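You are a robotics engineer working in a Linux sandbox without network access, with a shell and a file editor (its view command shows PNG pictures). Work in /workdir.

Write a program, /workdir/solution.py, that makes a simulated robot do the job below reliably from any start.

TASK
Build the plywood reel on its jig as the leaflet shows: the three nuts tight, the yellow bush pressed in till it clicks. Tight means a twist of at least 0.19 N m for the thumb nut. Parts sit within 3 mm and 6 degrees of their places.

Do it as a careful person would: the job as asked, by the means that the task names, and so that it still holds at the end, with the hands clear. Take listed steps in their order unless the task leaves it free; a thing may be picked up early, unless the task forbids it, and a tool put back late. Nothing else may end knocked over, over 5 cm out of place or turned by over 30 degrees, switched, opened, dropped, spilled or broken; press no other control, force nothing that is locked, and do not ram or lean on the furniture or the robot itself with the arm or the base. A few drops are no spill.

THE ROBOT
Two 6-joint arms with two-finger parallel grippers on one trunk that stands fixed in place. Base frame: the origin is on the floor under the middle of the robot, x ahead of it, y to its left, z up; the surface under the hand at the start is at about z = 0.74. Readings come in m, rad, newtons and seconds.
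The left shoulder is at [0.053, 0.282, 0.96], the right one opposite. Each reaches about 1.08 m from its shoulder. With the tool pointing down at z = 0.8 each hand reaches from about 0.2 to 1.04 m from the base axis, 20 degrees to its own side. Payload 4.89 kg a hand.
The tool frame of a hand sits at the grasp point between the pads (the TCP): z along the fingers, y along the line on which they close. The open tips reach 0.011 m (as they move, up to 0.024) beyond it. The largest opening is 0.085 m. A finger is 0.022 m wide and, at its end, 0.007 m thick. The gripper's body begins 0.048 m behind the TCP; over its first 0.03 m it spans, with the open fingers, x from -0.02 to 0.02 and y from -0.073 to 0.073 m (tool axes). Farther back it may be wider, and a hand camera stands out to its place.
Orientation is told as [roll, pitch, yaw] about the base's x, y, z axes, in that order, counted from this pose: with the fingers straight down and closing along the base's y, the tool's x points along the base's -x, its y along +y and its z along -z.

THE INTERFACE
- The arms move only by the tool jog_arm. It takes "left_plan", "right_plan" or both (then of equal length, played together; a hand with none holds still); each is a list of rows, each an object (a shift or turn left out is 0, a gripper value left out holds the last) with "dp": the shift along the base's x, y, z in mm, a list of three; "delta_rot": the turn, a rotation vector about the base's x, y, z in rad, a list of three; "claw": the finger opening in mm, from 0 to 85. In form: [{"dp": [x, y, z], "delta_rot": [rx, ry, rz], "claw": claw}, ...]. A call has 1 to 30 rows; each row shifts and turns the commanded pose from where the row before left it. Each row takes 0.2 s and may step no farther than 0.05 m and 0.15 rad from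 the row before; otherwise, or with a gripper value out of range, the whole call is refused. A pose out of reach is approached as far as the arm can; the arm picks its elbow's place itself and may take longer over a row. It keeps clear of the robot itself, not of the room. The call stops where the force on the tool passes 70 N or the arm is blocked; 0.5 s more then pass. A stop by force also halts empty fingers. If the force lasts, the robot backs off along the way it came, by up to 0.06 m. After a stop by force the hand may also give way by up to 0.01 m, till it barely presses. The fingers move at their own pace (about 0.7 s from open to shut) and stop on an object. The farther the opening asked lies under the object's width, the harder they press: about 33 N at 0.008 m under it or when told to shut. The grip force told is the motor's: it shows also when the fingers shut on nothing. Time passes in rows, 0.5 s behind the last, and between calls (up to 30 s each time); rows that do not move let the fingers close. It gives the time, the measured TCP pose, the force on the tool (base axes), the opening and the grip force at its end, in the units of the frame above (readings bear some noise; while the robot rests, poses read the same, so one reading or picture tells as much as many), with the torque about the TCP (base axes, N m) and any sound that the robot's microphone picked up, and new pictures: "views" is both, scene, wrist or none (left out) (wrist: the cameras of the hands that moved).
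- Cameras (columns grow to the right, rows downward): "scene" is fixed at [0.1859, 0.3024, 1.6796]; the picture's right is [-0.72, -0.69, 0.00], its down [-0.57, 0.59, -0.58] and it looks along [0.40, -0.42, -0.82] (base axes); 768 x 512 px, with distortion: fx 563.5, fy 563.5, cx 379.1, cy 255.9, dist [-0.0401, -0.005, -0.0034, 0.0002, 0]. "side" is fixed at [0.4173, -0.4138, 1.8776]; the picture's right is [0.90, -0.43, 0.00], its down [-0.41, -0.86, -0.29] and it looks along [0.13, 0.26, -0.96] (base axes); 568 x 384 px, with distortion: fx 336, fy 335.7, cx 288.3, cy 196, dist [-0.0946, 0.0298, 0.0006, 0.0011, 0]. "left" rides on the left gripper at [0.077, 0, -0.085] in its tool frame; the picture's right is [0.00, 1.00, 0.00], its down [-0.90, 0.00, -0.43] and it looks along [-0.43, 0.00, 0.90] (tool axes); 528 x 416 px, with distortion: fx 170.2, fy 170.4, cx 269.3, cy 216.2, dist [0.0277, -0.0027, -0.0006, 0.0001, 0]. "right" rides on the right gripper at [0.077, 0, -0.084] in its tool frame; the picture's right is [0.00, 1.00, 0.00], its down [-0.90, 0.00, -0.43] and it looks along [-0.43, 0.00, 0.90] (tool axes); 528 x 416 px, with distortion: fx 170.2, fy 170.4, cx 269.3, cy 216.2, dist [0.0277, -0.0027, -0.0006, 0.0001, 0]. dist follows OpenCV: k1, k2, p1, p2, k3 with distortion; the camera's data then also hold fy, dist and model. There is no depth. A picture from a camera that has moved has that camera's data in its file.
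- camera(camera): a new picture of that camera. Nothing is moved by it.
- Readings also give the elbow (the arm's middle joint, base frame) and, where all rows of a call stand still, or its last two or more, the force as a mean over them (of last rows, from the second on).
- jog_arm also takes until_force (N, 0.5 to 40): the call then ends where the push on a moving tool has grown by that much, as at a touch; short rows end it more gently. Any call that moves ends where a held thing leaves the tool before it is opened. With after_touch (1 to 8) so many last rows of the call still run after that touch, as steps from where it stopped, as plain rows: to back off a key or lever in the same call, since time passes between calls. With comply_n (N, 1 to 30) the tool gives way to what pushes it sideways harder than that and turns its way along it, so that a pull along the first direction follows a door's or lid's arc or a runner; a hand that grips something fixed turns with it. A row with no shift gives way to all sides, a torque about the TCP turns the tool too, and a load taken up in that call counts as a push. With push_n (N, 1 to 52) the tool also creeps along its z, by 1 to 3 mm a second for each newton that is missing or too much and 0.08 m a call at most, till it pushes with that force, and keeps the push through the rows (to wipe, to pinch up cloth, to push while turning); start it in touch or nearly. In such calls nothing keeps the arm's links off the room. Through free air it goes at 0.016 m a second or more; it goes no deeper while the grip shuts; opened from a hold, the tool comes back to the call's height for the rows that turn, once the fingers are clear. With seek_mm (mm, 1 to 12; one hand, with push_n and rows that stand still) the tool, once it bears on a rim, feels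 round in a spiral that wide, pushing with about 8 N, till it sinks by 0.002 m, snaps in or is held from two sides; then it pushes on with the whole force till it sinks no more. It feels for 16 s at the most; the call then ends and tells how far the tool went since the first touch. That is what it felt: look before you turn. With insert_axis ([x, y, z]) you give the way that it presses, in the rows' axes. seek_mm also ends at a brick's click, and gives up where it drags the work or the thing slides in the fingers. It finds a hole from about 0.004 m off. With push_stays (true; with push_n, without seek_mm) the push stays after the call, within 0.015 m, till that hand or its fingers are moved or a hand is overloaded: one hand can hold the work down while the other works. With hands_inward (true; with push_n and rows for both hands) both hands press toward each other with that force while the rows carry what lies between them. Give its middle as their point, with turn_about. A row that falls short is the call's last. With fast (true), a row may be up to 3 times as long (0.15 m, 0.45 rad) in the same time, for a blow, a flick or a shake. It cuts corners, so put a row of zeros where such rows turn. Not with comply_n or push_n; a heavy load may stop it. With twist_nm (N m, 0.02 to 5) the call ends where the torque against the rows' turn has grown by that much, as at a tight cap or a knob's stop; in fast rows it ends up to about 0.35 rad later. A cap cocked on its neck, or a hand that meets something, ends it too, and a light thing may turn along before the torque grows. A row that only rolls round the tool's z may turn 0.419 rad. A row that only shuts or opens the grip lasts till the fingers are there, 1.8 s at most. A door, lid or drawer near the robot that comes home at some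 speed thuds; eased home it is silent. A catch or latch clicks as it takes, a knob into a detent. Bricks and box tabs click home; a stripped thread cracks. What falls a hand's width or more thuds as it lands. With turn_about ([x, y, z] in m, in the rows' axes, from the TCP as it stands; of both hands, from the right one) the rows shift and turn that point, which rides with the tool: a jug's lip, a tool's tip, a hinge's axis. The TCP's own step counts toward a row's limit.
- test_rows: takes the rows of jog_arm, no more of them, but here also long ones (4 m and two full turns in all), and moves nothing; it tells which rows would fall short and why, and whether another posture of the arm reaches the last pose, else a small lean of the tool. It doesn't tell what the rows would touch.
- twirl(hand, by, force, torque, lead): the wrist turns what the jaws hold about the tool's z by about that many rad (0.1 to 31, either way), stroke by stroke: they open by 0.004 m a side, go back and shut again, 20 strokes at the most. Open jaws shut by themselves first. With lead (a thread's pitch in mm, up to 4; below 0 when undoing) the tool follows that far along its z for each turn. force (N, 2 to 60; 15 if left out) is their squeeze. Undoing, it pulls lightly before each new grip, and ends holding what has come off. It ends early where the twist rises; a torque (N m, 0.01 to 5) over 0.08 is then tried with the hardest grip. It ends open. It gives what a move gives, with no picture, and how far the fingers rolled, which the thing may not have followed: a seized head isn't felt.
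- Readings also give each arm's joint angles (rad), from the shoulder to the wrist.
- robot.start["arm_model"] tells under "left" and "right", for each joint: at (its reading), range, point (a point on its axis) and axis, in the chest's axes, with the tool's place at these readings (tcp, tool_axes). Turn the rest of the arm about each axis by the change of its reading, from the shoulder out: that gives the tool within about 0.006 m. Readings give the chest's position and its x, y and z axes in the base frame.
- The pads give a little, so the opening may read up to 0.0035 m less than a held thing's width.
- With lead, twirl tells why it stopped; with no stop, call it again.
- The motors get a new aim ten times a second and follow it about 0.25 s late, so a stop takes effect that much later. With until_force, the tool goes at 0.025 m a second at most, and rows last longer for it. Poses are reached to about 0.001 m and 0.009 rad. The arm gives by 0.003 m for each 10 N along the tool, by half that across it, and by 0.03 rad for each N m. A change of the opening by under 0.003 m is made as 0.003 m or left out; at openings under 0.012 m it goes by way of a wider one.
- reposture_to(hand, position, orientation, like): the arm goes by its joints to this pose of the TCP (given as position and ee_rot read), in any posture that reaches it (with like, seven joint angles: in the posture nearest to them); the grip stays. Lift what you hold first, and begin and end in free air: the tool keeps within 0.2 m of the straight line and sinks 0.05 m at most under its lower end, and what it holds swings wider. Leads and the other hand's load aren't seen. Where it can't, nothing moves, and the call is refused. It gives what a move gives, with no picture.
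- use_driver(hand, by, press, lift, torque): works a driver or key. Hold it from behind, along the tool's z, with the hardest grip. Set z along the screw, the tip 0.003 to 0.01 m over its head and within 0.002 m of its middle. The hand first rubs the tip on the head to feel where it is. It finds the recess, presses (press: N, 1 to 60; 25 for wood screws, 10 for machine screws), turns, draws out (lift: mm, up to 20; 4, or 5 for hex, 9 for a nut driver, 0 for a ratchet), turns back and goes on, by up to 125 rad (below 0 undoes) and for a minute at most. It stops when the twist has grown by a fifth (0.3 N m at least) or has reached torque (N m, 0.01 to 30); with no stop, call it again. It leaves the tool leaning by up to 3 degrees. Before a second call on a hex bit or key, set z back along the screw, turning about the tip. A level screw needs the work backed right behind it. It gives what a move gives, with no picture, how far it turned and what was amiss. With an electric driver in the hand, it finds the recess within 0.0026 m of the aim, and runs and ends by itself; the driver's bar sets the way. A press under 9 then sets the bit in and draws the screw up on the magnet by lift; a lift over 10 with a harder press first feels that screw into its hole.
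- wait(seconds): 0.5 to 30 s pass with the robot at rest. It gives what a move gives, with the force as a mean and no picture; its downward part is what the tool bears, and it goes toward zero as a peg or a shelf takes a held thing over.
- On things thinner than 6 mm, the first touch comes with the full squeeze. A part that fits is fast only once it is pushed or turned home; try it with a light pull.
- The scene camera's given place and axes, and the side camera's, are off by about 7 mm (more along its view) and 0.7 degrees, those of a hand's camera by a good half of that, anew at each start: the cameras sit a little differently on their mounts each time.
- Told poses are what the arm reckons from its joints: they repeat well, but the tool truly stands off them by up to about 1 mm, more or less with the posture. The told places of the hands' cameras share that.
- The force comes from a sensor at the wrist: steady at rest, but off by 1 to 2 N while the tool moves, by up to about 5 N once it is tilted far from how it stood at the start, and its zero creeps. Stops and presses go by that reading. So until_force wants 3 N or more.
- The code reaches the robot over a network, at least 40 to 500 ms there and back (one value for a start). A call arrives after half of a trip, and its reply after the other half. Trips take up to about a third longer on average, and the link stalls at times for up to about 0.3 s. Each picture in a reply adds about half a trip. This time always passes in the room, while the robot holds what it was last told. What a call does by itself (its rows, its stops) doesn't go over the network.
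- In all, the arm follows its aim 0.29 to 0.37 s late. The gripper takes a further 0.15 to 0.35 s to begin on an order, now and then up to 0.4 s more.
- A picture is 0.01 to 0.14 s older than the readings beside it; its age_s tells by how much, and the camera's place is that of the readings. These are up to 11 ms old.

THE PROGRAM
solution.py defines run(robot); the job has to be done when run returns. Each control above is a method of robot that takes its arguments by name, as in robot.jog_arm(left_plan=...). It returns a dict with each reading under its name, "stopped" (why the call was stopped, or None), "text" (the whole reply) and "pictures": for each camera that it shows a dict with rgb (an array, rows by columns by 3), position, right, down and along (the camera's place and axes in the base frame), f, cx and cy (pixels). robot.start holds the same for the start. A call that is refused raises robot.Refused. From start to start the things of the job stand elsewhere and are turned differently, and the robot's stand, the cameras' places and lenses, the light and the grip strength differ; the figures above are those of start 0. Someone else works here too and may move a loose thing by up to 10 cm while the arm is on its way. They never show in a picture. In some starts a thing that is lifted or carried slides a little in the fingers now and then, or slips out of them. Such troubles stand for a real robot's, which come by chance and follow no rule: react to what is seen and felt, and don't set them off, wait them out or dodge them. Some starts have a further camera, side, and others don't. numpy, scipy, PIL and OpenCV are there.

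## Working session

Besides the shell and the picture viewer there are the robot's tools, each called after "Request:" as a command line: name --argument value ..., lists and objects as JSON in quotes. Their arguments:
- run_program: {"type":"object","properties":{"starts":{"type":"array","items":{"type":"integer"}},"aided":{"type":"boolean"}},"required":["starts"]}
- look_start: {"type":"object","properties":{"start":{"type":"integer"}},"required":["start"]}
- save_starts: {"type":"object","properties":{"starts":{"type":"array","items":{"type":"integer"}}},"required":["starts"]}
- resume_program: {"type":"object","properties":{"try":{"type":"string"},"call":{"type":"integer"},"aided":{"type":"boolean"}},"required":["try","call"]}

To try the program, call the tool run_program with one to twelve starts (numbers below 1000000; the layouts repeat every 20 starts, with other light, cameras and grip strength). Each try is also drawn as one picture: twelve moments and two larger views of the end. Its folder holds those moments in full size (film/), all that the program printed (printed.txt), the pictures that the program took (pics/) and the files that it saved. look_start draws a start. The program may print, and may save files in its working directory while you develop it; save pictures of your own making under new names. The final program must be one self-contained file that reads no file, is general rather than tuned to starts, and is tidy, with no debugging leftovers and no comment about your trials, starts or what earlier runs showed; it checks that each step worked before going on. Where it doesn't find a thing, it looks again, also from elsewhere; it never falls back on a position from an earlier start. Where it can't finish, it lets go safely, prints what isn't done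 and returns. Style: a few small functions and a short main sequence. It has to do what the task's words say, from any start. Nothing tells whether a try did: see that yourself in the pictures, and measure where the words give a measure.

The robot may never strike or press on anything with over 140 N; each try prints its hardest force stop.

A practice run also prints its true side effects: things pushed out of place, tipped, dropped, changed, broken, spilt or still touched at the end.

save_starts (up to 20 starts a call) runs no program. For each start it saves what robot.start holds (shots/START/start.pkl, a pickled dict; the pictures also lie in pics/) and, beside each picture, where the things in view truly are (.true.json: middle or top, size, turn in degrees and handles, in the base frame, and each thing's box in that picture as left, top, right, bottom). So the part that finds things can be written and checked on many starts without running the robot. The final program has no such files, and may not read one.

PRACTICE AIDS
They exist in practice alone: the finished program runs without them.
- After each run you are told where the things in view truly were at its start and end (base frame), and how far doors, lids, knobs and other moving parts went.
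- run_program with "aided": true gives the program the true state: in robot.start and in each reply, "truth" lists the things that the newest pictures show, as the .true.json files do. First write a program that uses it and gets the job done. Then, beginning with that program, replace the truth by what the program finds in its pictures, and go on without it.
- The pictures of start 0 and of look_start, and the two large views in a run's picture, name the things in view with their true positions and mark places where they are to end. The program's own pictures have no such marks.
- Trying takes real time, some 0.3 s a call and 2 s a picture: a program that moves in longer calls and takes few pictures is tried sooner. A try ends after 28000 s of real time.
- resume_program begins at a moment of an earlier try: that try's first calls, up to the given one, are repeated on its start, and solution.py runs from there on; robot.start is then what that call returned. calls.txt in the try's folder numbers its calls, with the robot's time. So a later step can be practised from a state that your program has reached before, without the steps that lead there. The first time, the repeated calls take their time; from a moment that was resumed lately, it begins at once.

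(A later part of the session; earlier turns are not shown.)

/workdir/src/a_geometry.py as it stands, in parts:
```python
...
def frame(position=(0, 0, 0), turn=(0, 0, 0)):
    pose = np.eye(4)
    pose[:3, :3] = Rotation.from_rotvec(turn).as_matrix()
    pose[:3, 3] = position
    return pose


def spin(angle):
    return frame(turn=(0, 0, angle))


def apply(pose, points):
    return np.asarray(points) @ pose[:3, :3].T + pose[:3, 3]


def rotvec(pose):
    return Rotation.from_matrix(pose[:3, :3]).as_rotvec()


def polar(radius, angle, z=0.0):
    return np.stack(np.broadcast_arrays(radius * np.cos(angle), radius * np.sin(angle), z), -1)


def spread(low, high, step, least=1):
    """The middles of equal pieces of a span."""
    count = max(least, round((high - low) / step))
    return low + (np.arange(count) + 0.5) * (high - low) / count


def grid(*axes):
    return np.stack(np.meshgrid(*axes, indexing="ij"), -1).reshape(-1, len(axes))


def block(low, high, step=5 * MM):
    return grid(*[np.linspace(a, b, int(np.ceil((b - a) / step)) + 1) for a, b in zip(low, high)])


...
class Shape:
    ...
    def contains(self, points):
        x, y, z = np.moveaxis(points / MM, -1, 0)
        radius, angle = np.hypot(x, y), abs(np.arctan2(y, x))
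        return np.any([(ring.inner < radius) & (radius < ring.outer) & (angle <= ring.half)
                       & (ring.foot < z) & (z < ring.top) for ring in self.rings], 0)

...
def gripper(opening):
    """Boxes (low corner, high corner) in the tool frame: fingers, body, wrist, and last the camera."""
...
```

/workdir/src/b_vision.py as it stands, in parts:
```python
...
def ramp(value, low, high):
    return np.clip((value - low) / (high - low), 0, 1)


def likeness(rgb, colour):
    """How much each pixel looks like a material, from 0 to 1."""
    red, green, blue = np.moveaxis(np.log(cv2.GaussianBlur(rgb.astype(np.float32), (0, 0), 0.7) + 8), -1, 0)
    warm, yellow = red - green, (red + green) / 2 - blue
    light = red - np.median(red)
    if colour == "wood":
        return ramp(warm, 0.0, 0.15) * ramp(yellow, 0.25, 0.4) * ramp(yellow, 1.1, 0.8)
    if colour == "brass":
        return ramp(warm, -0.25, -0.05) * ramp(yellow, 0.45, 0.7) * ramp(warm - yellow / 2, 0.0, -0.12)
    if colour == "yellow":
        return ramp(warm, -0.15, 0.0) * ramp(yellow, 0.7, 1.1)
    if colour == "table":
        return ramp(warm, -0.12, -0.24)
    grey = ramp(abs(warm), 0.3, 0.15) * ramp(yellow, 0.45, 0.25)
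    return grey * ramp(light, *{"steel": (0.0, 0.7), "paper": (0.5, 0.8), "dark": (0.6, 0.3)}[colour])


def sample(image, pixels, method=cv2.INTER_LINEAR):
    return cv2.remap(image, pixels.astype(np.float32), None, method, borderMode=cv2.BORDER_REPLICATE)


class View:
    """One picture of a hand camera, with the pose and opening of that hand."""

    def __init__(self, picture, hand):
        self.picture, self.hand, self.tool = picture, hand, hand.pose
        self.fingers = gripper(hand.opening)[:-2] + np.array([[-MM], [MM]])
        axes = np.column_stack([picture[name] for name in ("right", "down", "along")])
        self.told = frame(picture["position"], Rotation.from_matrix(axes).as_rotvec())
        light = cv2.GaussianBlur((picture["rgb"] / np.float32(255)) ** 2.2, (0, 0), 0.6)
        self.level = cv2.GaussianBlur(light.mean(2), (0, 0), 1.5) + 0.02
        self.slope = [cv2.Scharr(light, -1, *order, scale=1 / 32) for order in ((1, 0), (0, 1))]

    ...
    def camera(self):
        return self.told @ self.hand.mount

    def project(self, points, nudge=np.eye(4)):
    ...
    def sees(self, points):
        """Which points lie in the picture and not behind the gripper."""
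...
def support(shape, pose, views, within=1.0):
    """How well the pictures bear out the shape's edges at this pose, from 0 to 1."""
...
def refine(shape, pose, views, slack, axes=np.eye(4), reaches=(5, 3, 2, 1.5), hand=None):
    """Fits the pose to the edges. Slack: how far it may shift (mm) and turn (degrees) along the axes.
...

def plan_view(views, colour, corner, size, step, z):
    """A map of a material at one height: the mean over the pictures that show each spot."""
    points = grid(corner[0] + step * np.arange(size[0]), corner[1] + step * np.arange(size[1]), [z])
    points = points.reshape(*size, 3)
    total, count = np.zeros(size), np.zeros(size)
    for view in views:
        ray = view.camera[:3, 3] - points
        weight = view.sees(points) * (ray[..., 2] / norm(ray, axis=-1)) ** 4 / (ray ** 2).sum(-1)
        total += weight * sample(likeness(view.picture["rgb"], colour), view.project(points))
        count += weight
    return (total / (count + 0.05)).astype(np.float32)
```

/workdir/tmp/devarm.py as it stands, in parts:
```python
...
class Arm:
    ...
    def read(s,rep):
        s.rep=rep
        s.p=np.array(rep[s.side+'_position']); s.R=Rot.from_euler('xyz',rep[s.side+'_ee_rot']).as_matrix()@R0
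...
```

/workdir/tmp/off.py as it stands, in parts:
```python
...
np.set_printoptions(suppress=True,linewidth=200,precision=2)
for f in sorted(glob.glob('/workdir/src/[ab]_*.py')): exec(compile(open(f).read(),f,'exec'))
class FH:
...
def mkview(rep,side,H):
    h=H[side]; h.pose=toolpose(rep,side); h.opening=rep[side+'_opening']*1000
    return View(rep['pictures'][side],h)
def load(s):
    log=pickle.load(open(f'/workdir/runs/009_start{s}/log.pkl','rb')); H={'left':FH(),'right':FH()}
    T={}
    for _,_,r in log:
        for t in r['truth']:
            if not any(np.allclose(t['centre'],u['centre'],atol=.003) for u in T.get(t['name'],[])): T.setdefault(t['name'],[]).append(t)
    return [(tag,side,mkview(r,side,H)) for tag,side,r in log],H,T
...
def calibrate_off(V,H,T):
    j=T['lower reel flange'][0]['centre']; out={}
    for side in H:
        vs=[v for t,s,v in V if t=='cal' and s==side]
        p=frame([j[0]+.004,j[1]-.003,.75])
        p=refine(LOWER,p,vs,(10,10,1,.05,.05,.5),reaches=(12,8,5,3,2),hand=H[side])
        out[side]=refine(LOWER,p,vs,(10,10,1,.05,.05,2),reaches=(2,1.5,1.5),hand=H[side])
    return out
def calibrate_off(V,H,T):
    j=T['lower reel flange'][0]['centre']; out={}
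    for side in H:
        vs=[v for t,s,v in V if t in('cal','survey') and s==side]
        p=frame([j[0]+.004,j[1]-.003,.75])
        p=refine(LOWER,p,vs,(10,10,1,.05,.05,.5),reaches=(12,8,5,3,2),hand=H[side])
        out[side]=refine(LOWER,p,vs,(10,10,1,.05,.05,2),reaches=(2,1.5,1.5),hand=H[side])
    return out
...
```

View /workdir/tmp/m.png

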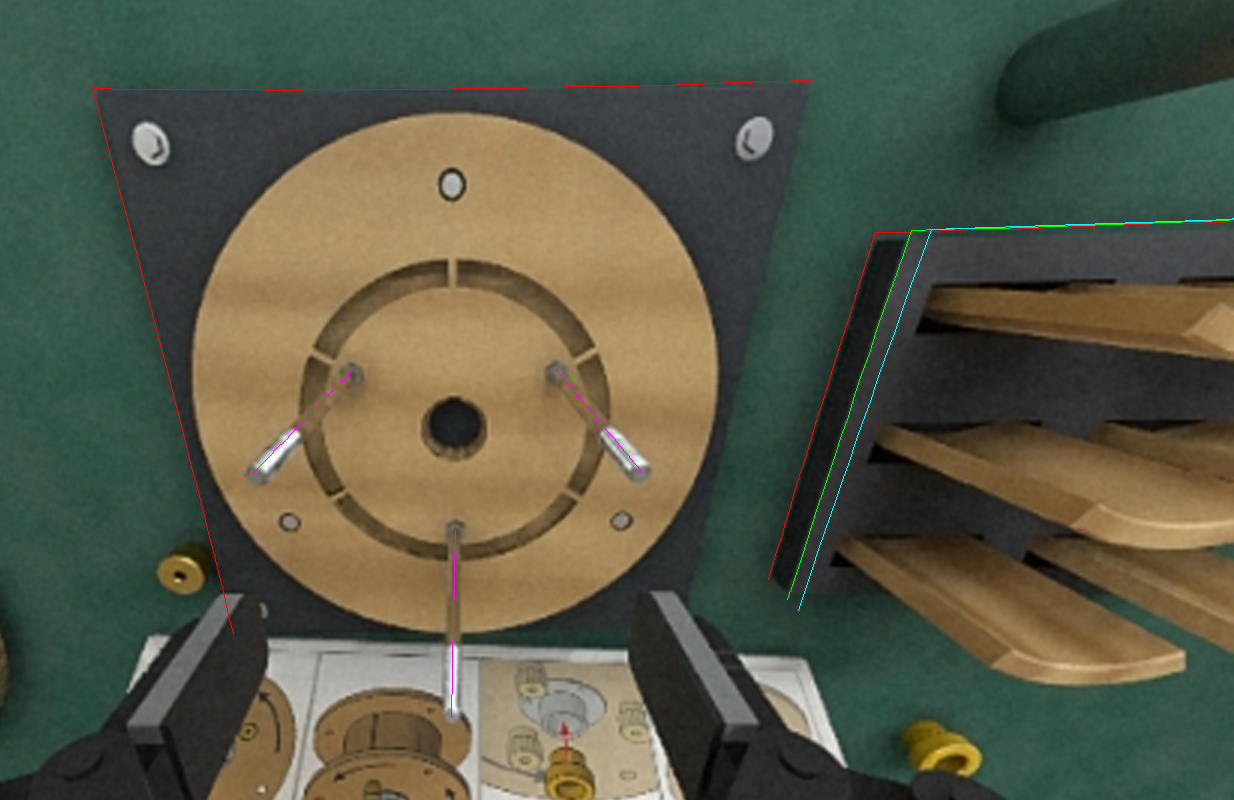

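```bash
cd /workdir && python3 - <<'E'
s=open('src/b_vision.py').read()
s=s[:s.index('def plan_view')]
s+='''def best_of(shape, poses, views, within):
    return max(poses, key=lambda pose: support(shape, pose, views, within))


STEP = 3 * MM
ROWS, COLUMNS = np.arange(0.28, 1.16, STEP), np.arange(-0.85, 0.8, STEP)


def chart(views, colour, z):
    """A map of a material at one height: the mean over the pictures, the steepest counting most."""
    points = grid(ROWS, COLUMNS, [z]).reshape(len(ROWS), len(COLUMNS), 3).astype(np.float32)
    total = count = 0
    for view in views:
        ray = view.camera[:3, 3] - points
        weight = view.sees(points) * (ray[..., 2] / norm(ray, axis=-1)) ** 6
        total += weight * sample(likeness(view.picture["rgb"], colour), view.project(points))
        count += weight
    return (total / (count + 0.005)).astype(np.float32)


def stamp_of(shape, rest):
    """The shape seen from above, 1 mm a pixel, as weights: plus inside it and minus around it."""
    cloud = apply(rest, shape.cloud)
    half = int(norm(cloud[:, :2], axis=1).max() / MM) + 8
    span = np.arange(-half, half + 1) * MM
    points = grid(span, span, spread(cloud[:, 2].min(), cloud[:, 2].max(), 3 * MM))
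    inside = shape.contains(apply(inv(rest), points)).reshape(len(span), len(span), -1).any(2).astype(np.float32)
    around = cv2.dilate(inside, cv2.getStructuringElement(cv2.MORPH_ELLIPSE, (13, 13))) - inside
    return inside / inside.sum() - around / around.sum()


def peaks(image, stamp, yaws, allowed, count):
    """Where a stamp matches a chart best: a list of (score, shift and turn on the table)."""
    half = len(stamp) // 2
    span = np.arange(-(half // 3), half // 3 + 1) * STEP / MM
    points = grid(span, span, [0]).reshape(len(span), len(span), 3)
    soft = cv2.GaussianBlur(stamp.astype(np.float32), (0, 0), 1.2) * (STEP / MM) ** 2
    scores = np.array([cv2.filter2D(image, -1, sample(soft, apply(spin(-yaw), points)[..., 1::-1] + half))
                       for yaw in yaws])
    best = scores.max(0) * allowed
    rows, columns = np.nonzero((best == cv2.dilate(best, np.ones((5, 5)))) & (best > 0.08))
    order = np.argsort(-best[rows, columns])[:count]
    return [(best[i, j], frame((ROWS[i], COLUMNS[j], 0), (0, 0, yaws[scores[:, i, j].argmax()])))
            for i, j in zip(rows[order], columns[order])]


def resting(shape, tip=0.0):
    """The shape on the table, its middle over the origin, tipped about the y axis."""
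    pose = frame(turn=(0, tip, 0)) @ frame(-shape.middle)
    return frame((0, 0, TABLE - apply(pose, shape.cloud)[:, 2].min())) @ pose


def search(shape, tip, views, allowed, count):
    """Likely poses of a shape that rests in a given way."""
    rest = resting(shape, tip)
    upright = abs(rest[2, 2]) > 0.9
    widest = max(shape.rings, key=lambda ring: ring.outer)
    level = apply(rest, (0, 0, widest.top * MM) if tip == 0 else shape.middle)[2]
    yaws = [0.0] if upright and shape is not STAVE else np.arange(-180, 180, 8) * DEG
    found = peaks(chart(views, shape.colour, level), stamp_of(shape, rest), yaws, allowed, count)
    return [(score, place @ rest) for score, place in found]
'''
s=s.replace('''    grey = ramp(abs(warm), 0.3, 0.15) * ramp(yellow, 0.45, 0.25)
    return grey * ramp(light, *{"steel": (0.0, 0.7), "paper": (0.5, 0.8), "dark": (0.6, 0.3)}[colour])
''','''    if colour == "paper":
        return ramp(warm, -0.14, -0.06) * ramp(yellow, 0.45, 0.25) * ramp(light, 0.5, 0.8)
    if colour == "dark":
        return ramp(abs(warm), 0.3, 0.15) * ramp(light, 0.6, 0.3)
    return ramp(light, -1.0, 0.8) * ramp(warm, 0.25, 0.1) * ramp(yellow, 0.6, 0.4) * 2
''').replace('''return ramp(warm, 0.0, 0.15) * ramp(yellow, 0.25, 0.4) * ramp(yellow, 1.1, 0.8)''','''return ramp(warm, 0.0, 0.15) * ramp(yellow, 0.25, 0.4) * ramp(yellow, 1.1, 0.8) * ramp(light, -0.6, 1.3)''').replace("light = red - np.median(red)","light = red - np.median(red[:len(red) // 2])")
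open('src/b_vision.py','w').write(s)
E
cat > tmp/t5.py <<'E'
exec(open('tmp/off.py').read())
names={UPPER:'upper reel flange',NUT:'thumb nut',BUSH:'arbor bush',TUBE:'arbor tube',STAVE:'barrel stave'}
for s in (21,22,27,35):
    V,H,T=load(s); J=calibrate_off(V,H,T)
    vs=[v for t,_,v in V if t in('survey','rack')]+[[v for t,_,v in V if t=='cal'][0]]
    for shape,n in ((NUT,5),(BUSH,3),(TUBE,5),(STAVE,10)):
        t=time.time(); out=[]
        for sc,p in search(shape,0,vs,1,n):
            c=apply(p,shape.middle); near=sorted([v for v in vs if v.sees(c[None])[0]],key=lambda v:norm(v.camera[:3,3]-c))[:3]
            if not near: continue
            q=refine(shape,p,near,(4,4,3,.5,.5,6),reaches=(3,2,1.5)); c=apply(q,shape.middle)
            d=min(norm(c-u['centre']) for u in T[names[shape]])*1000
            out.append('%.2f/%.2f/%d'%(sc,support(shape,q,near,.8),d))
        print(s,shape.name,' '.join(out),'%.1fs'%(time.time()-t))
E
python3 tmp/t5.py
```

```text
21 nut 0.66/0.77/0 0.52/0.74/1 0.48/0.82/2 0.30/0.34/204 0.30/0.25/394 1.7s
21 bush 0.49/0.87/1 0.10/0.22/494 0.09/0.31/623 1.6s
21 tube 0.57/0.87/2 0.31/0.01/241 0.30/0.17/813 0.29/0.03/159 0.29/0.14/990 1.1s
21 stave 0.45/0.81/3 0.44/0.76/3 0.44/0.77/4 0.42/0.84/3 0.34/0.83/2 0.33/0.86/3 0.27/0.13/592 0.27/0.17/616 0.27/0.12/609 0.27/0.17/575 2.3s
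22 nut 0.66/0.81/0 0.57/0.78/0 0.55/0.85/0 0.40/0.37/613 0.39/0.41/480 1.5s
22 bush 0.30/0.53/0 0.14/0.32/275 0.12/0.37/289 1.5s
22 tube 0.44/0.75/0 0.33/0.22/515 0.32/0.01/435 0.29/0.07/495 0.27/0.11/532 1.0s
22 stave 0.44/0.87/2 0.41/0.84/1 0.40/0.89/2 0.38/0.84/1 0.35/0.87/1 0.34/0.83/1 0.22/0.28/602 0.22/0.33/613 0.22/0.34/267 0.21/0.12/293 1.3s
27 nut 0.65/0.82/1 0.64/0.84/1 0.57/0.83/1 0.39/0.22/305 0.38/0.48/323 0.8s
27 bush 0.38/0.76/1 0.18/0.61/308 0.08/0.26/315 0.8s
27 tube 0.56/0.74/1 0.37/0.13/779 0.35/0.18/438 0.30/0.02/722 0.29/0.20/407 0.7s
27 stave 0.39/0.80/1 0.38/0.73/1 0.37/0.78/2 0.36/0.78/2 0.32/0.81/1 0.32/0.84/1 0.28/0.24/690 0.28/0.24/693 0.27/0.20/684 0.27/0.28/424 1.3s
35 nut 0.62/0.82/2 0.62/0.83/1 0.36/0.85/1 0.34/0.31/438 0.30/0.32/492 1.0s
35 bush 0.52/0.89/0 0.9s
35 tube 0.58/0.65/1 0.36/0.18/263 0.32/0.33/192 0.31/0.32/289 0.29/0.11/294 1.2s
35 stave 0.37/0.82/1 0.36/0.77/0 0.35/0.87/0 0.35/0.78/1 0.34/0.76/1 0.34/0.83/1 0.27/0.26/160 0.27/0.25/374 0.24/0.09/238 0.24/0.30/240 2.1s
```

```bash
cd /workdir && cat > src/c_hand.py <<'E'


# ---------------------------------------------------------------- hands

class Retry(Exception):
    """Something is not as expected: look again, then go on."""


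class GiveUp(Exception):
    """The job cannot be finished."""


DOWN = np.diag([-1.0, 1.0, -1.0, 1.0])


def tool_pose(position, yaw=0.0, lean=(0, 0, 0)):
    return frame(position, lean) @ spin(yaw) @ DOWN


def lean_and_yaw(pose):
    """Splits the turn of an upright frame into a lean (rotation vector) and a yaw."""
    axis = np.cross(UP, pose[:3, 2])
    lean = axis / (norm(axis) + 1e-12) * np.arctan2(norm(axis), pose[2, 2])
    return lean, rotvec(frame(turn=-lean) @ pose)[2]


def raised(pose, height):
    return frame((0, 0, height)) @ pose


def backed(tool, distance):
    return tool @ frame((0, 0, -distance))


def path(start, end, step=0.035):
    """Tool poses on the straight way from one to the other; the wrist never rolls past its back."""
    a, b = (np.hstack([pose[:3, 3], *lean_and_yaw(pose @ DOWN)]) for pose in (start, end))
    count = int(max(norm(b[:3] - a[:3]) / step, (norm(b[3:6] - a[3:6]) + abs(b[6] - a[6])) / 0.13)) + 1
    return [tool_pose(x[:3], x[6], x[3:6]) for x in np.linspace(a, b, count + 1)[1:]]


class Hand:
    def __init__(self, robot, side):
        self.robot, self.side, self.sign = robot, side, 1 if side == "left" else -1
        self.shoulder = np.add(robot.start["chest position"], robot.start["arm_model"][side]["point"][0])
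        self.home = tool_pose((0.42, 0.55 * self.sign, 1.06))
        self.mount = np.eye(4)  # how the camera sits off its told place
        self.lenses = []  # the camera's told place in the tool frame, picture by picture
        self.part = self.grasp = None  # what it holds, and the tool's pose in that part's frame
        self.read(robot.start)

    def read(self, reply):
        turn = Rotation.from_euler("xyz", reply[self.side + "_ee_rot"]).as_rotvec()
        self.pose = frame(reply[self.side + "_position"], turn) @ DOWN
        self.opening = reply[self.side + "_opening"] / MM
        self.reply = reply
        if self.part:
            self.part.pose = self.pose @ inv(self.grasp)
            if "left the tool" in (reply["stopped"] or "") or self.opening < 3:
                name, self.part = self.part.shape.name, None
                raise Retry(f"the {name} slipped out of the fingers")
        return reply["stopped"]

    def jog(self, rows, **options):
        return self.read(self.robot.jog_arm(**{self.side + "_plan": rows}, **options))

    def follow(self, poses, opening=None, touch=None):
        """Goes through the poses. With touch (N) it stops at a contact and tells so; else a stop is a fault."""
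        rows = []
        for a, b in zip([self.pose, *poses], poses):
            shift, turn = b[:3, 3] - a[:3, 3], rotvec(b @ inv(a))
            count = int(max(norm(shift) / 0.048, norm(turn) / 0.145)) + 1
            rows += [{"dp": (shift / count / MM).tolist(), "delta_rot": (turn / count).tolist()}] * count
        if opening is not None:
            rows[0] = {**rows[0], "claw": float(opening)}
        for first in range(0, len(rows), 30):
            stop = self.jog(rows[first:first + 30], **({"until_force": touch} if touch else {}))
            if stop and not touch:
                raise Retry(f"the {self.side} arm was stopped: {stop}")
            if stop:
                return True
        return False

    def move(self, pose, opening=None, touch=None, step=0.035):
        return self.follow([self.in_reach(pose) for pose in path(self.pose, pose, step)], opening, touch)

    def claw(self, opening):
        self.jog([{"claw": float(np.clip(opening, 0, 85))}, {}])

    def look(self):
        """Takes a picture. The camera's place is steadier than the readings, so the pose follows from it."""
        self.jog([{}], views="wrist")
        picture = self.reply["pictures"][self.side]
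        axes = np.column_stack([picture[name] for name in ("right", "down", "along")])
        told = frame(picture["position"], Rotation.from_matrix(axes).as_rotvec())
        self.lenses.append(inv(self.pose) @ told)
        lens = np.mean(self.lenses, 0)
        self.pose = told @ inv(frame(lens[:3, 3], rotvec(lens)))
        if self.part:
            self.part.pose = self.pose @ inv(self.grasp)
        return View(picture, told, self)

    def reaches(self, tool):
        """Whether the arm gets there with its elbow a little bent and its wrist within its range."""
        wrist = tool[:3, 3] - 0.242 * tool[:3, 2] - self.shoulder
        radius = max(np.hypot(*wrist[:2]), 0.14)
        azimuth = np.arctan2(wrist[1], wrist[0]) + self.sign * np.arcsin(0.134 / radius)
        link = np.cross(tool[:3, 2], polar(1, azimuth + np.pi / 2))
        if radius < 0.25 or norm(link) < 0.4:
            return False
        link /= norm(link)
        joint = wrist - 0.1 * link
        roll = np.arctan2(link @ -tool[:3, 1], link @ -tool[:3, 0])
        unwound = abs(roll - lean_and_yaw(tool @ DOWN)[1] + azimuth) < np.pi
        return np.hypot(joint @ polar(1, azimuth), joint[2]) < 0.808 and abs(roll) < 2.7 and unwound

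    def in_reach(self, tool):
        """The pose itself, or else leant outward just so far that the arm gets there."""
        axis = np.cross(tool[:3, 3] - self.shoulder, UP)
        for angle in np.arange(0, 0.7, 0.02):
            leant = frame(tool[:3, 3], axis / norm(axis) * angle) @ frame(-tool[:3, 3]) @ tool
            if self.reaches(leant):
                return leant
        return tool
E
cat > src/d_cell.py <<'E'


# ---------------------------------------------------------------- the bench

# Where the TCP grips an upright part, its width there, how deep it goes into its seat (mm); how many there are.
Handling = namedtuple("Handling", "point width depth count")
HANDLING = {TUBE: Handling((0, 0, 88), 32, 5.5, 1), STAVE: Handling((69.5, 0, 89), 11, 6, 6),
            UPPER: Handling((0, 0, 45), 35, 36, 1), NUT: Handling((0, 0, 29), 24.5, 12, 3),
            BUSH: Handling((0, 0, 38.5), 35.5, 15, 1)}
FLAT = (3, 3, 0.3, 0.05, 0.05, 3)  # slack of a thing that stands on a known level
FREE = (4, 4, 4, 4, 4, 6)


class Part:
    def __init__(self, shape, pose):
        self.shape, self.pose, self.seat = shape, pose, None

    @property
    def middle(self):
        return apply(self.pose, self.shape.middle)


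def gap(boxes, pose, points):
    """How near the points come to boxes at a pose."""
    local = apply(inv(pose), points).T.astype(np.float32)
    return min((np.maximum(low[:, None] - local, local - high[:, None]).max(0).min(initial=1)
                for low, high in boxes.astype(np.float32)))


def hand_gap(tool, opening, points):
    boxes = gripper(opening)
    rise = tool[2, :3] * boxes
    return min(gap(boxes, tool, points), tool[2, 3] + rise.min(1).sum(1).min() - TABLE + 3 * MM)


def part_gap(shape, pose, points):
    local = apply(inv(pose), points)
    radial = np.hypot(local[:, 0], local[:, 1]) - max(ring.outer for ring in shape.rings) * MM
    return np.maximum(np.maximum(shape.box[0] - local, local - shape.box[1]).max(1), radial).min(initial=1)


def near(points, place, radius):
    return points[norm(points[:, :2] - place[:2], axis=1) < radius]


def nearest(views, point, count=3):
    shown = [view for view in views if view.sees(point[None])[0]]
    return sorted(shown, key=lambda view: norm(view.camera[:3, 3] - point))[:count]


class Cell:
    """The two hands and all that is known of the bench."""

    def __init__(self, robot):
        self.hands = [Hand(robot, "left"), Hand(robot, "right")]
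        self.parts = []
        self.jig = None  # the pose of the lower flange
        self.ground = None  # the chart's mask of the table top
        self.fixtures = np.zeros((0, 3))

    def obstacles(self, but=None):
        return np.vstack([self.fixtures] + [apply(part.pose, part.shape.cloud)
                                            for part in self.parts if part is not but])

    def travel(self, hand, tool, opening=None):
        """Rises, crosses at a height that clears everything, and comes down to a pose."""
        other = self.hands[hand is self.hands[0]]
        if tool is not hand.home and norm(other.pose[:3, 3] - other.home[:3, 3]) > 0.02:
            self.travel(other, other.home, 85)
        points, wide = self.obstacles(hand.part), max(hand.opening, opening or 0)

        def clear(pose):
            around = near(points, pose[:3, 3], 0.3)
            return hand_gap(pose, wide, around) > 10 * MM and not (
                hand.part and part_gap(hand.part.shape, pose @ inv(hand.grasp), around) < 10 * MM)

        lowest = max(hand.pose[2, 3], tool[2, 3])
        for z in np.arange(lowest, max(lowest + 0.01, 1.13), 0.012):
            start, end = (raised(pose, z - pose[2, 3]) for pose in (hand.pose, tool))
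            if all(clear(hand.in_reach(pose)) for pose in [start, *path(start, end)]):
                break
        if z - hand.pose[2, 3] > 2 * MM:
            hand.move(start)
        hand.move(end, opening)
        if z - tool[2, 3] > 2 * MM:
            hand.move(tool, step=0.025)

    def survey(self, shift=0.0):
        """Pictures of the whole table from above."""
        views = []
        for hand in self.hands:
            for x, y in (0.56, 0.44), (0.8, 0.44), (0.8, 0.24), (0.56, 0.24), (0.68, 0.05):
                self.travel(hand, tool_pose((x + shift, hand.sign * (y + shift), 1.05), 8 * shift), 85)
                views.append(hand.look())
        return views

    def find_ground(self, views):
        """Marks the table top on the chart, without the leaflet's stand, which becomes an obstacle."""
        table = chart(views, "table", TABLE)
        contours = cv2.findContours((table > 0.5).astype(np.uint8), cv2.RETR_EXTERNAL, cv2.CHAIN_APPROX_SIMPLE)[0]
        self.ground = np.zeros(table.shape, np.uint8)
        cv2.fillConvexPoly(self.ground, cv2.convexHull(max(contours, key=cv2.contourArea)), 1)
        edge = np.zeros((461, 461))
        edge[230:245, 20:441], edge[215:230, 20:441] = 1, -1
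        contrast = chart(views, "paper", TABLE) - table
        for score, place in peaks(contrast, edge / edge.clip(0).sum(), np.arange(-30, 31) * DEG, self.ground, 1):
            log("leaflet", score, place)  # dev
            sheet = apply(frame(turn=(0, 25 * DEG, 0)), block((0, -0.22, 0), (0, 0.22, 0.3), 8 * MM))
            back = sheet * [-1, 1, 1] + [0.26, 0, 0]
            self.fixtures = apply(raised(place, TABLE), np.vstack([sheet, back]))
            corners = apply(place, [(0, -0.22, 0), (0, 0.22, 0), (0.6, 0.22, 0), (0.6, -0.22, 0)])
            cells = (corners[:, 1::-1] - [COLUMNS[0], ROWS[0]]) / STEP
            cv2.fillConvexPoly(self.ground, cells.round().astype(np.int32), 0)

    def find_jig(self, views):
        """The lower flange is the wooden disc that lies on a dark plate."""
        wood, dark = (chart(views, colour, TABLE + 0.02) for colour in ("wood", "dark"))
        stamp = stamp_of(LOWER, np.eye(4))
        found = peaks(wood - dark, stamp, [0.0], 1, 1)
        log("jig", found)  # dev
        if found and found[0][0] > 0.7:
            self.jig = raised(found[0][1], TABLE + 10 * MM)

    def calibrate(self, hand, survey):
        """Fits the hand's camera, and the jig, to pictures of the lower flange from several sides."""
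        views = nearest([view for view in survey if view.hand is hand], self.jig[:3, 3])
        for x, z, yaw, lean in (0, 0.25, 0, 0), (-0.05, 0.19, 0, -0.3), (0, 0.18, -1.9, 0), (0, 0.18, 1.9, 0):
            self.travel(hand, tool_pose(self.jig[:3, 3] + (x, 0, z), yaw, (0, lean, 0)), 85)
            views.append(hand.look())
        level = (10, 10, 0.01, 0.01, 0.01)
        pose = refine(LOWER, self.jig, views, (*level, 0.01), reaches=(12, 8, 5, 3, 2), hand=hand)
        pose = best_of(LOWER, [pose @ spin(angle * DEG) for angle in range(-60, 60)], views[-4:], 1)
        self.jig = refine(LOWER, pose, views, (*level, 2), reaches=(2, 1.5, 1.5), hand=hand)
        log("calibrated", hand.side, hand.mount, self.jig, support(LOWER, self.jig, views))  # dev
        if support(LOWER, self.jig, views) < 0.6:
            raise GiveUp("the lower flange is not clearly seen")
        return views[-4:-3]

    def add_fixtures(self):
        """Adds the jig and the rack that the staves stand in to the obstacles."""
        studs = [polar(STUD_CIRCLE * MM, k * 120 * DEG) + block((-2 * MM, -2 * MM, 0), (2 * MM, 2 * MM, 0.136))
                 for k in range(3)]
        jig = np.vstack([LOWER.cloud, block((-0.135, -0.14, 0), (0.135, 0.14, 0)), *studs])
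        staves = [part for part in self.parts if part.shape is STAVE]
        rack = frame(np.mean([part.middle for part in staves], 0) * [1, 1, 0] + [0, 0, TABLE + 0.02],
                     (0, 0, np.median([lean_and_yaw(part.pose)[1] for part in staves])))
        self.fixtures = np.vstack([self.fixtures, apply(self.jig, jig),
                                   apply(rack, block((-0.093, -0.105, 0), (0.093, 0.105, 0)))])

    def find(self, shape, views):
        """Adds the missing parts of one kind that the pictures show."""
        for tip in (0.0,):
            found = []
            for score, pose in search(shape, tip, views, self.ground, HANDLING[shape].count + 5):
                close = nearest(views, apply(pose, shape.middle))
                if close and shape is UPPER:
                    pose = refine(shape, pose, close, (5, 5, 1, 0.05, 0.05, 0.01))
                    pose = best_of(shape, [pose @ spin(angle * DEG) for angle in range(-60, 60, 2)], close, 1)
                if close:
                    pose = refine(shape, pose, close, (4, 4, 4, 0.5, 0.5, 6), reaches=(3, 2, 1.5))
                    found.append((support(shape, pose, close, 0.8), score, Part(shape, pose)))
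            log("found", shape.name, [(round(a, 2), round(b, 2), c.middle) for a, b, c in found])  # dev
            for quality, score, part in sorted(found, key=lambda item: -item[0] - item[1]):
                taken = norm(part.middle - self.jig[:3, 3]) < 0.03 or any(
                    norm(part.middle - other.middle) < 0.02 for other in self.parts)
                if quality > 0.5 and self.missing(shape) and not taken:
                    self.parts.append(part)

    def missing(self, shape):
        return HANDLING[shape].count - sum(part.shape is shape for part in self.parts)

    def take_stock(self, views):
        """Finds all loose parts anew; while some are missing, it looks again from other places."""
        self.parts = [part for part in self.parts if part.seat]
        for shift in 0.05, -0.05, None:
            for shape in filter(self.missing, HANDLING):
                self.find(shape, views)
            if shift is None or not any(map(self.missing, HANDLING)):
                return
            views = views + self.survey(shift)

    def set_up(self):
        for shift in 0.0, 0.05, -0.05:
            views = self.survey(shift)
            self.find_jig(views)
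            if self.jig is not None:
                break
        else:
            raise GiveUp("the jig is not found")
        self.find_ground(views)
        for hand in self.hands[::-1]:
            views += self.calibrate(hand, views)
        self.find_ground(views)
        self.take_stock(views)
        if self.missing(STAVE):
            raise GiveUp("not all staves are found")
        self.add_fixtures()
E
cat > src/e_steps.py <<'E'


# ---------------------------------------------------------------- picking and placing

# A part's place in the lower flange's frame.
Seat = namedtuple("Seat", "name shape place")
Plan = namedtuple("Plan", "hand grasp width goal")


def grasps(shape):
    """Tool poses in the part's frame, along its axis, from which it can be put into its seat."""
    yaws = (-90, 90) if shape is STAVE else range(-180, 180, 15)
    return [tool_pose(np.multiply(HANDLING[shape].point, MM), yaw * DEG) for yaw in yaws]


def standoff(shape):
    """How far back from its grasp the fingertips are clear above the part."""
    return shape.height - HANDLING[shape].point[2] * MM + 0.04


def cost(hand, tool, opening, points):
    """How awkward it is to work at this tool pose and to come to it along the tool's axis."""
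    if not hand.reaches(tool) or not hand.reaches(backed(tool, 0.012)):
        return np.inf
    around = near(points, tool[:3, 3], 0.25)
    room = min(hand_gap(backed(tool, back), opening, around) for back in (0, 0.02, 0.04))
    if room < 1 * MM:
        return np.inf
    return abs(lean_and_yaw(tool @ DOWN)[1]) + 3 * ramp(room, 10 * MM, 0) + norm(tool[:3, 3] - hand.shoulder)


def plan_mount(cell, part, goal):
    """The best hand, grasp and turn for taking a part straight to a goal; None if there is none."""
    shape, width, points = part.shape, HANDLING[part.shape].width, cell.obstacles(part)
    if part.pose[2, 2] < np.cos(12 * DEG):
        return None
    options = []
    for hand in cell.hands:
        picks = [(cost(hand, part.pose @ grasp, width + 14, points), grasp) for grasp in grasps(shape)]
        picks = sorted((pick for pick in picks if pick[0] < np.inf), key=lambda pick: pick[0])
        for first, grasp in picks[:None if shape.symmetry else 1]:
            for angle in np.arange(0, 2 * np.pi - 0.01, shape.symmetry or 15 * DEG):
                second = cost(hand, goal @ spin(angle) @ grasp, width + 10, points)
                options.append((first + second, Plan(hand, grasp, width, goal @ spin(angle))))
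    total, plan = min(options, key=lambda option: option[0], default=(np.inf, None))
    return plan if total < np.inf else None


def confirm(part, views, slack):
    """Fits a part anew; it has to be about where it was thought to be."""
    pose = refine(part.shape, part.pose, views, slack)
    quality = support(part.shape, pose, views)
    log("confirm", part.shape.name, inv(part.pose) @ pose, quality)  # dev
    if quality < 0.45:
        raise Retry(f"the {part.shape.name} is not where it was")
    part.pose = pose


def pick(cell, part, plan):
    hand, shape = plan.hand, part.shape
    cell.travel(hand, backed(part.pose @ plan.grasp, standoff(shape)), plan.width + 14)
    confirm(part, [hand.look()], (4, 4, 1.5, 0.3, 0.3, 3 if shape.symmetry else 0.01))
    hand.move(backed(part.pose @ plan.grasp, standoff(shape) - 0.008))
    if hand.move(part.pose @ plan.grasp, touch=8):
        raise Retry(f"the fingers met something on their way to the {shape.name}")
    confirm(part, [hand.look()], (2, 2, 1, 0.3, 0.3, 2 if shape.symmetry else 0.01))
    hand.claw(0)
    log("gripped", shape.name, hand.side, hand.opening, inv(plan.grasp) @ inv(part.pose) @ hand.pose)  # dev
    if abs(hand.opening - plan.width) > 3.5:
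        raise Retry(f"the {shape.name} is not in the fingers as it should be")
    slip = (inv(plan.grasp) @ inv(part.pose) @ hand.pose)[:3, 3]
    hand.part, hand.grasp = part, plan.grasp @ frame(slip * [1, 0, 1])


def measure_grasp(hand, view):
    """Finds how the part sits in the fingers, where it can slide and tip between the pads."""
    part, shape = hand.part, hand.part.shape
    slack = (3, 0.3, 3, 0.2, 3, 3 if shape is UPPER else 0.3)
    fits = [refine(shape, part.pose, [view], slack, view.tool)]
    if support(shape, fits[0], [view]) < 0.6:
        guesses = [view.tool @ frame((x * MM, 0, z * MM), (0, tip * DEG, 0)) @ inv(hand.grasp)
                   for x, z, tip in grid(range(-6, 7, 3), range(-3, 13, 3), range(-15, 16, 3))]
        guesses.sort(key=lambda pose: -support(shape, pose, [view], 2.5))
        fits += [refine(shape, pose, [view], slack, view.tool) for pose in guesses[:5]]
    pose = best_of(shape, fits, [view], 1)
    log("in hand", shape.name, inv(view.tool) @ pose @ hand.grasp, support(shape, pose, [view]), len(fits))  # dev
    part.pose, hand.grasp = pose, inv(pose) @ view.tool


def align(hand, pose):
    """Brings the held part to a pose as exactly as the joints allow."""
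    for _ in range(3):
        hand.move(pose @ hand.grasp)
        hand.look()
        miss = (inv(pose) @ hand.part.pose @ frame(hand.part.shape.middle * [1, 1, 0]))[:2, 3] - hand.part.shape.middle[:2]
        log("align", miss / MM)  # dev
        if norm(miss) < 0.4 * MM:
            break


def height_over(part, pose):
    return part.middle[2] - apply(pose, part.shape.middle)[2]


def insert(cell, hand, place):
    """Carries the held part to its place on the jig and lowers it in, feeling for the way where it bears."""
    part, shape = hand.part, hand.part.shape
    depth = HANDLING[shape].depth * MM
    outside = frame((0.015 if shape is STAVE else 0, 0, 0))
    cell.travel(hand, raised(cell.jig @ place @ outside, depth + 0.014) @ hand.grasp)
    view = hand.look()
    measure_grasp(hand, view)
    if shape in (TUBE, STAVE):
        jig = refine(LOWER, cell.jig, [view], (1, 1, 0.01, 0.01, 0.01, 0.3), reaches=(2, 1.5))
        log("jig moved", inv(cell.jig) @ jig, support(LOWER, jig, [view]))  # dev
        cell.jig = jig
    goal = cell.jig @ place
    hand.move(raised(goal @ outside, depth + 0.008) @ hand.grasp)
    align(hand, raised(goal, depth + 0.004))
    for _ in range(3):
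        stopped = hand.move(raised(hand.pose, -height_over(part, goal) - 0.5 * MM), touch=6)
        log("lowered", stopped, height_over(part, goal) / MM, hand.reply[hand.side + "_wrist_force"])  # dev
        if height_over(part, goal) < 3.5 * MM or shape is BUSH:
            break
        hand.jog([{}, {}], push_n=12, seek_mm=3)
        log("sought", hand.reply["stopped"], height_over(part, goal) / MM, inv(goal) @ part.pose)  # dev
        if height_over(part, goal) < 2.5 * MM:
            break


def release(hand, width):
    hand.part = None
    hand.claw(width + 12)


def mount(cell, seat):
    """Takes a loose part to its seat and sees that it sits there."""
    loose = [part for part in cell.parts if part.shape is seat.shape and not part.seat]
    if not loose:
        raise GiveUp(f"a {seat.shape.name} is not found")
    for part in sorted(loose, key=lambda part: norm(part.middle - cell.jig[:3, 3])):
        plan = plan_mount(cell, part, cell.jig @ seat.place)
        if plan:
            break
    else:
        raise GiveUp(f"no {seat.shape.name} can be taken to its place")
    hand, place = plan.hand, inv(cell.jig) @ plan.goal
    pick(cell, part, plan)
    insert(cell, hand, place)
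    if seat.shape is BUSH:
        hand.jog([{}] * 15, push_n=45)
        log("pressed", hand.reply["text"], height_over(part, cell.jig @ place) / MM)  # dev
    release(hand, plan.width)
    hand.move(backed(hand.pose, standoff(seat.shape)))
    part.pose = cell.jig @ place
    confirm(part, [hand.look()], (1, 1, 3, 1, 1, 1 if seat.shape.symmetry else 0.01))
    part.seat = seat


def seats():
    staves = [Seat("stave", STAVE, raised(POCKETS[k], 6 * MM)) for k in (5, 4, 0, 3, 1, 2)]
    nuts = [Seat("nut", NUT, frame(polar(STUD_CIRCLE * MM, k * 120 * DEG, 124 * MM))) for k in range(3)]
    return [Seat("tube", TUBE, frame((0, 0, 6.5 * MM))), *staves, Seat("upper flange", UPPER, frame((0, 0, 0.1))),
            *nuts, Seat("bush", BUSH, frame((0, 0, 123 * MM)))]


def run(robot):
    cell = Cell(robot)
    cell.set_up()
    for seat in seats():
        for attempt in range(3):
            try:
                mount(cell, seat)
                break
            except Retry as reason:
                log("RETRY", reason)  # dev
                for hand in cell.hands:
                    if hand.opening < 80:
                        release(hand, hand.opening)
                        hand.move(backed(hand.pose, 0.05))
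                cell.take_stock(cell.survey())
    for hand in cell.hands:
        cell.travel(hand, hand.home, 85)
E
cat > src/z_dev.py <<'E'


# ---------------------------------------------------------------- dev
import pickle, traceback, time as _time
_LOG, _CALLS, _NOW = [], [], [0.0]
def _fmt(x):
    if isinstance(x, np.ndarray) and x.shape == (4, 4):
        return "<%s|%s>" % (" ".join("%.1f" % v for v in x[:3, 3] * 1000), " ".join("%.1f" % v for v in rotvec(x) / DEG))
    if isinstance(x, np.ndarray):
        return "[" + " ".join("%.3f" % v if abs(x).max() < 1.2 and len(x) == 3 else "%.1f" % v for v in x) + "]"
    if isinstance(x, (list, tuple)):
        return "(" + " ".join(map(_fmt, x)) + ")"
    if isinstance(x, (float, np.floating)):
        return "%.2f" % x
    return str(x)
def log(*a):
    _LOG.append("#%d t%.0f " % (len(_CALLS), _NOW[0]) + " ".join(map(_fmt, a)))
    with open("log.txt", "a") as f: f.write(_LOG[-1] + "\n")
class _Spy:
    def __init__(s, robot): s.r, s.start, s.Refused = robot, robot.start, robot.Refused
    def __getattr__(s, name):
        def call(**kw):
            rep = getattr(s.r, name)(**kw)
            slim = {k: v for k, v in rep.items() if k != "pictures"}
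            slim["pictures"] = {c: {k: v for k, v in p.items() if k != "rgb"} for c, p in (rep.get("pictures") or {}).items()}
            _CALLS.append((name, kw, slim)); _NOW[0] = rep.get("time", _NOW[0])
            return rep
        return call
_run, _Cell, _CELL = run, Cell, []
class Cell(_Cell):
    def __init__(s, robot): _Cell.__init__(s, robot); _CELL.append(s)
def run(robot):
    t0 = _time.time()
    try:
        (_dev if "_dev" in globals() else _run)(_Spy(robot))
    except Exception:
        log("CRASH", traceback.format_exc()[-900:]); print(_LOG[-1][-300:])
    finally:
        c = _CELL[-1]
        state = dict(mounts={h.side: h.mount for h in c.hands}, lenses={h.side: h.lenses for h in c.hands}, jig=c.jig, ground=c.ground, fixtures=c.fixtures,
                     parts=[(p.shape.name, p.pose, p.seat and p.seat.name) for p in c.parts])
        pickle.dump(dict(calls=_CALLS, state=state), open("log.pkl", "wb"))
        print("retries", sum("RETRY" in l for l in _LOG), "real %.0f s" % (_time.time() - t0))
E
cat > build.py <<'E'
import sys, glob
final = 'final' in sys.argv
text = ''.join(open(f).read() for f in sorted(glob.glob('/workdir/src/[a-y]_*.py')))
if final:
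    text = ''.join(l for l in text.splitlines(True) if not l.rstrip().endswith('# dev'))
else:
    text += open('/workdir/src/z_dev.py').read()
    for f in sys.argv[1:]: text += open(f).read()
compile(text, 'solution.py', 'exec')
open('/workdir/solution.py', 'w').write(text); print(len(text.splitlines()), 'lines')
E
python3 - <<'E'
s=open('/workdir/src/b_vision.py').read()
s=s.replace('''    def __init__(self, picture, hand):
        self.picture, self.hand, self.tool = picture, hand, hand.pose
''','''    def __init__(self, picture, told, hand):
        self.picture, self.told, self.hand, self.tool = picture, told, hand, hand.pose
''').replace('''        axes = np.column_stack([picture[name] for name in ("right", "down", "along")])
        self.told = frame(picture["position"], Rotation.from_matrix(axes).as_rotvec())
''','')
open('/workdir/src/b_vision.py','w').write(s)
s=open('/workdir/tmp/off.py').read()
s=s.replace("[ab]_*.py","[a-y]_*.py").replace("    return View(rep['pictures'][side],h)","    p=rep['pictures'][side]; told=frame(p['position'],Rotation.from_matrix(np.column_stack([p['right'],p['down'],p['along']])).as_rotvec())\n    return View(p,told,h)")
s+='''
exec(open('/workdir/src/z_dev.py').read().split('def log')[0])
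def log(*a): print(" ".join(map(_fmt,a)))
'''
s=s.replace("log=pickle.load(open(f'/workdir/runs/009_start{s}/log.pkl','rb'))","lg=pickle.load(open(f'/workdir/runs/009_start{s}/log.pkl','rb'))").replace("in log:","in lg:").replace("in log]","in lg]")
open('/workdir/tmp/off.py','w').write(s)
E
cat > tmp/t6.py <<'E'
exec(open('tmp/off.py').read())
class FR: start=pickle.load(open('shots/7/start.pkl','rb'))
for s in (27,35):
    V,H,T=load(s); c=Cell(FR); vs=[v for t,_,v in V if t in('survey','rack')]
    c.find_jig(vs); c.find_ground(vs)
    J=calibrate_off(V,H,T); c.jig=J['left']; vs+=[[v for t,_,v in V if t=='cal'][0]]
    log=lambda *a:None
    for sh in HANDLING: c.find(sh,vs)
    c.add_fixtures(); print([(p.shape.name,p.middle.round(3)) for p in c.parts if p.shape is not STAVE],len(c.obstacles()))
    for seat in seats():
        t=time.time()
        for part in sorted([p for p in c.parts if p.shape is seat.shape and not p.seat],key=lambda part: norm(part.middle - c.jig[:3, 3])):
            plan=plan_mount(c,part,c.jig@seat.place)
            if plan: break
        print(seat.name,plan and (plan.hand.side,round(lean_and_yaw(part.pose@plan.grasp@DOWN)[1]/DEG),round(lean_and_yaw(plan.goal@plan.grasp@DOWN)[1]/DEG)),'%.1fs'%(time.time()-t))
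        part.pose=c.jig@seat.place; part.seat=seat
    def log(*a): print(" ".join(map(_fmt,a)))
h=c.hands[0]; print(h.shoulder,[h.reaches(tool_pose((.06+r,.42,.85))) for r in (.89,.9,.91,.92)],[h.reaches(tool_pose((.6,0,.85),y)) for y in (-3,-2.5,2,2.5,3)])
E
python3 build.py && python3 tmp/t6.py
```

```text
910 lines
jig ((0.92 <799.0 -559.0 0.0|0.0 0.0 0.0>))
leaflet 1.23 <826.0 -136.0 0.0|0.0 0.0 -2.0>
[('tube', array([0.54, 0.08, 0.79])), ('upper flange', array([ 0.8 , -0.56,  0.76])), ('nut', array([ 0.6 , -0.45,  0.75])), ('nut', array([ 0.55, -0.5 ,  0.75])), ('nut', array([ 0.76, -0.3 ,  0.75])), ('bush', array([0.91, 0.17, 0.75]))] 35400
tube ('right', -1, 0) 2.7s
stave ('right', 90, 60) 0.2s
stave ('right', 90, 0) 0.2s
stave ('right', -90, -60) 0.3s
stave ('right', 90, -60) 0.2s
stave ('left', -90, 0) 0.1s
stave ('left', -90, 60) 0.1s
upper flange ('right', 9, 0) 4.0s
nut ('right', 0, 0) 6.1s
nut ('right', 0, 0) 4.1s
nut None 2.1s
bush ('left', 0, 0) 2.9s
jig ((0.72 <772.0 -43.0 0.0|0.0 0.0 0.0>))
leaflet 1.37 <946.0 59.0 0.0|0.0 0.0 -1.0>
[('tube', array([0.79, 0.11, 0.79])), ('upper flange', array([ 0.84, -0.34,  0.76])), ('nut', array([ 0.64, -0.27,  0.75])), ('nut', array([ 0.66, -0.36,  0.75])), ('nut', array([ 0.6 , -0.09,  0.75])), ('bush', array([0.64, 0.34, 0.75]))] 35400
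tube ('left', -30, 0) 6.0s
stave ('right', 90, 60) 0.6s
stave ('left', 90, 0) 0.3s
stave ('left', -90, -60) 0.3s
stave ('left', 90, -60) 0.3s
stave ('left', -90, 0) 0.2s
stave ('left', -90, 60) 0.2s
upper flange ('right', 9, -30) 5.9s
nut ('right', 0, 0) 5.6s
nut ('right', 0, 0) 3.9s
nut ('right', 0, 0) 1.7s
bush ('left', 0, 0) 1.8s
[0.06 0.42 0.96] [np.True_, np.True_, np.False_, np.False_] [np.True_, np.True_, np.True_, np.False_, np.False_]
```

```bash
cd /workdir && cat > tmp/t7.py <<'E'
exec(open('tmp/off.py').read())
V,H,T=load(27); vs=[v for t,_,v in V if t in('survey',)]
w,d=chart(vs,'wood',.76),chart(vs,'dark',.76)
st=stamp_of(LOWER,np.eye(4)); print(st.shape,st[st>0].sum(),st[st<0].sum())
log(peaks(w-d,st,[0.],1,3)); log(peaks(w,st,[0.],1,3)); log(peaks(-d,st,[0.],1,3))
s=cv2.resize((st/abs(st).max()*127+128).astype(np.uint8),(w.shape[0],w.shape[0]))
cv2.imwrite('tmp/m.png',np.hstack([(np.dstack([d,w*0,w])*255).astype(np.uint8),np.dstack([s]*3)]))
E
python3 tmp/t7.py
```

```text
(267, 267) 1.0 -1.0
((0.99 <673.0 -151.0 0.0|0.0 0.0 0.0>) (0.92 <799.0 -559.0 0.0|0.0 0.0 0.0>) (0.29 <733.0 -160.0 0.0|0.0 0.0 0.0>))
((0.54 <796.0 -559.0 0.0|0.0 0.0 0.0>) (0.46 <673.0 -151.0 0.0|0.0 0.0 0.0>) (0.20 <655.0 -202.0 0.0|0.0 0.0 0.0>))
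((0.54 <673.0 -151.0 0.0|0.0 0.0 0.0>) (0.40 <799.0 -559.0 0.0|0.0 0.0 0.0>) (0.25 <676.0 368.0 0.0|0.0 0.0 0.0>))
```

View /workdir/tmp/m.png

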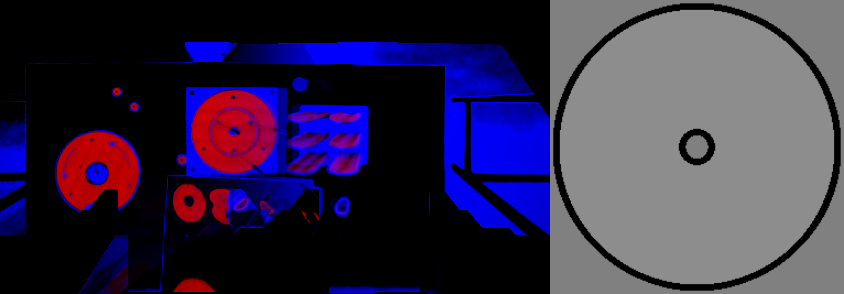

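```bash
cd /workdir && python3 - <<'E'
s=open('src/d_cell.py').read()
s=s.replace('''        stamp = stamp_of(LOWER, np.eye(4))
        found = peaks(wood - dark, stamp, [0.0], 1, 1)
        log("jig", found)  # dev
        if found and found[0][0] > 0.7:
''','''        radius = np.hypot(*np.mgrid[-150:151, -150:151])
        disc, rim = radius < 123, (radius > 130) & (radius < 150)
        found = peaks(wood - dark, disc / disc.sum() - rim / rim.sum(), [0.0], 1, 1)
        log("jig", found)  # dev
        if found and found[0][0] > 0.85:
''')
s=s.replace('''    local = apply(inv(pose), points).T.astype(np.float32)
    return min((np.maximum(low[:, None] - local, local - high[:, None]).max(0).min(initial=1)
                for low, high in boxes.astype(np.float32)))
''','''    local = apply(inv(pose), points)
    for axis in 2, 1, 0:
        local = local[(local[:, axis] > boxes[..., axis].min() - 0.02) & (local[:, axis] < boxes[..., axis].max() + 0.02)]
    local = np.ascontiguousarray(local.T)
    return min(np.maximum(low[:, None] - local, local - high[:, None]).max(0).min(initial=0.02) for low, high in boxes)
''')
open('src/d_cell.py','w').write(s)
E
python3 tmp/t6.py | grep -E "jig|upper fl|^nut" | cut -c1-100; python3 build.py
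```

```text
jig ((1.32 <673.0 -148.0 0.0|0.0 0.0 0.0>))
[('tube', array([0.54, 0.08, 0.79])), ('upper flange', array([ 0.8 , -0.56,  0.76])), ('nut', array(
upper flange ('right', 9, 0) 0.3s
nut ('right', 0, 0) 0.4s
nut ('right', 0, 0) 0.4s
nut None 0.2s
jig ((0.89 <775.0 -43.0 0.0|0.0 0.0 0.0>))
[('tube', array([0.79, 0.11, 0.79])), ('upper flange', array([ 0.84, -0.34,  0.76])), ('nut', array(
upper flange ('right', 9, -30) 0.3s
nut ('right', 0, 0) 0.4s
nut ('right', 0, 0) 0.5s
nut ('right', 0, 0) 0.2s
913 lines
```

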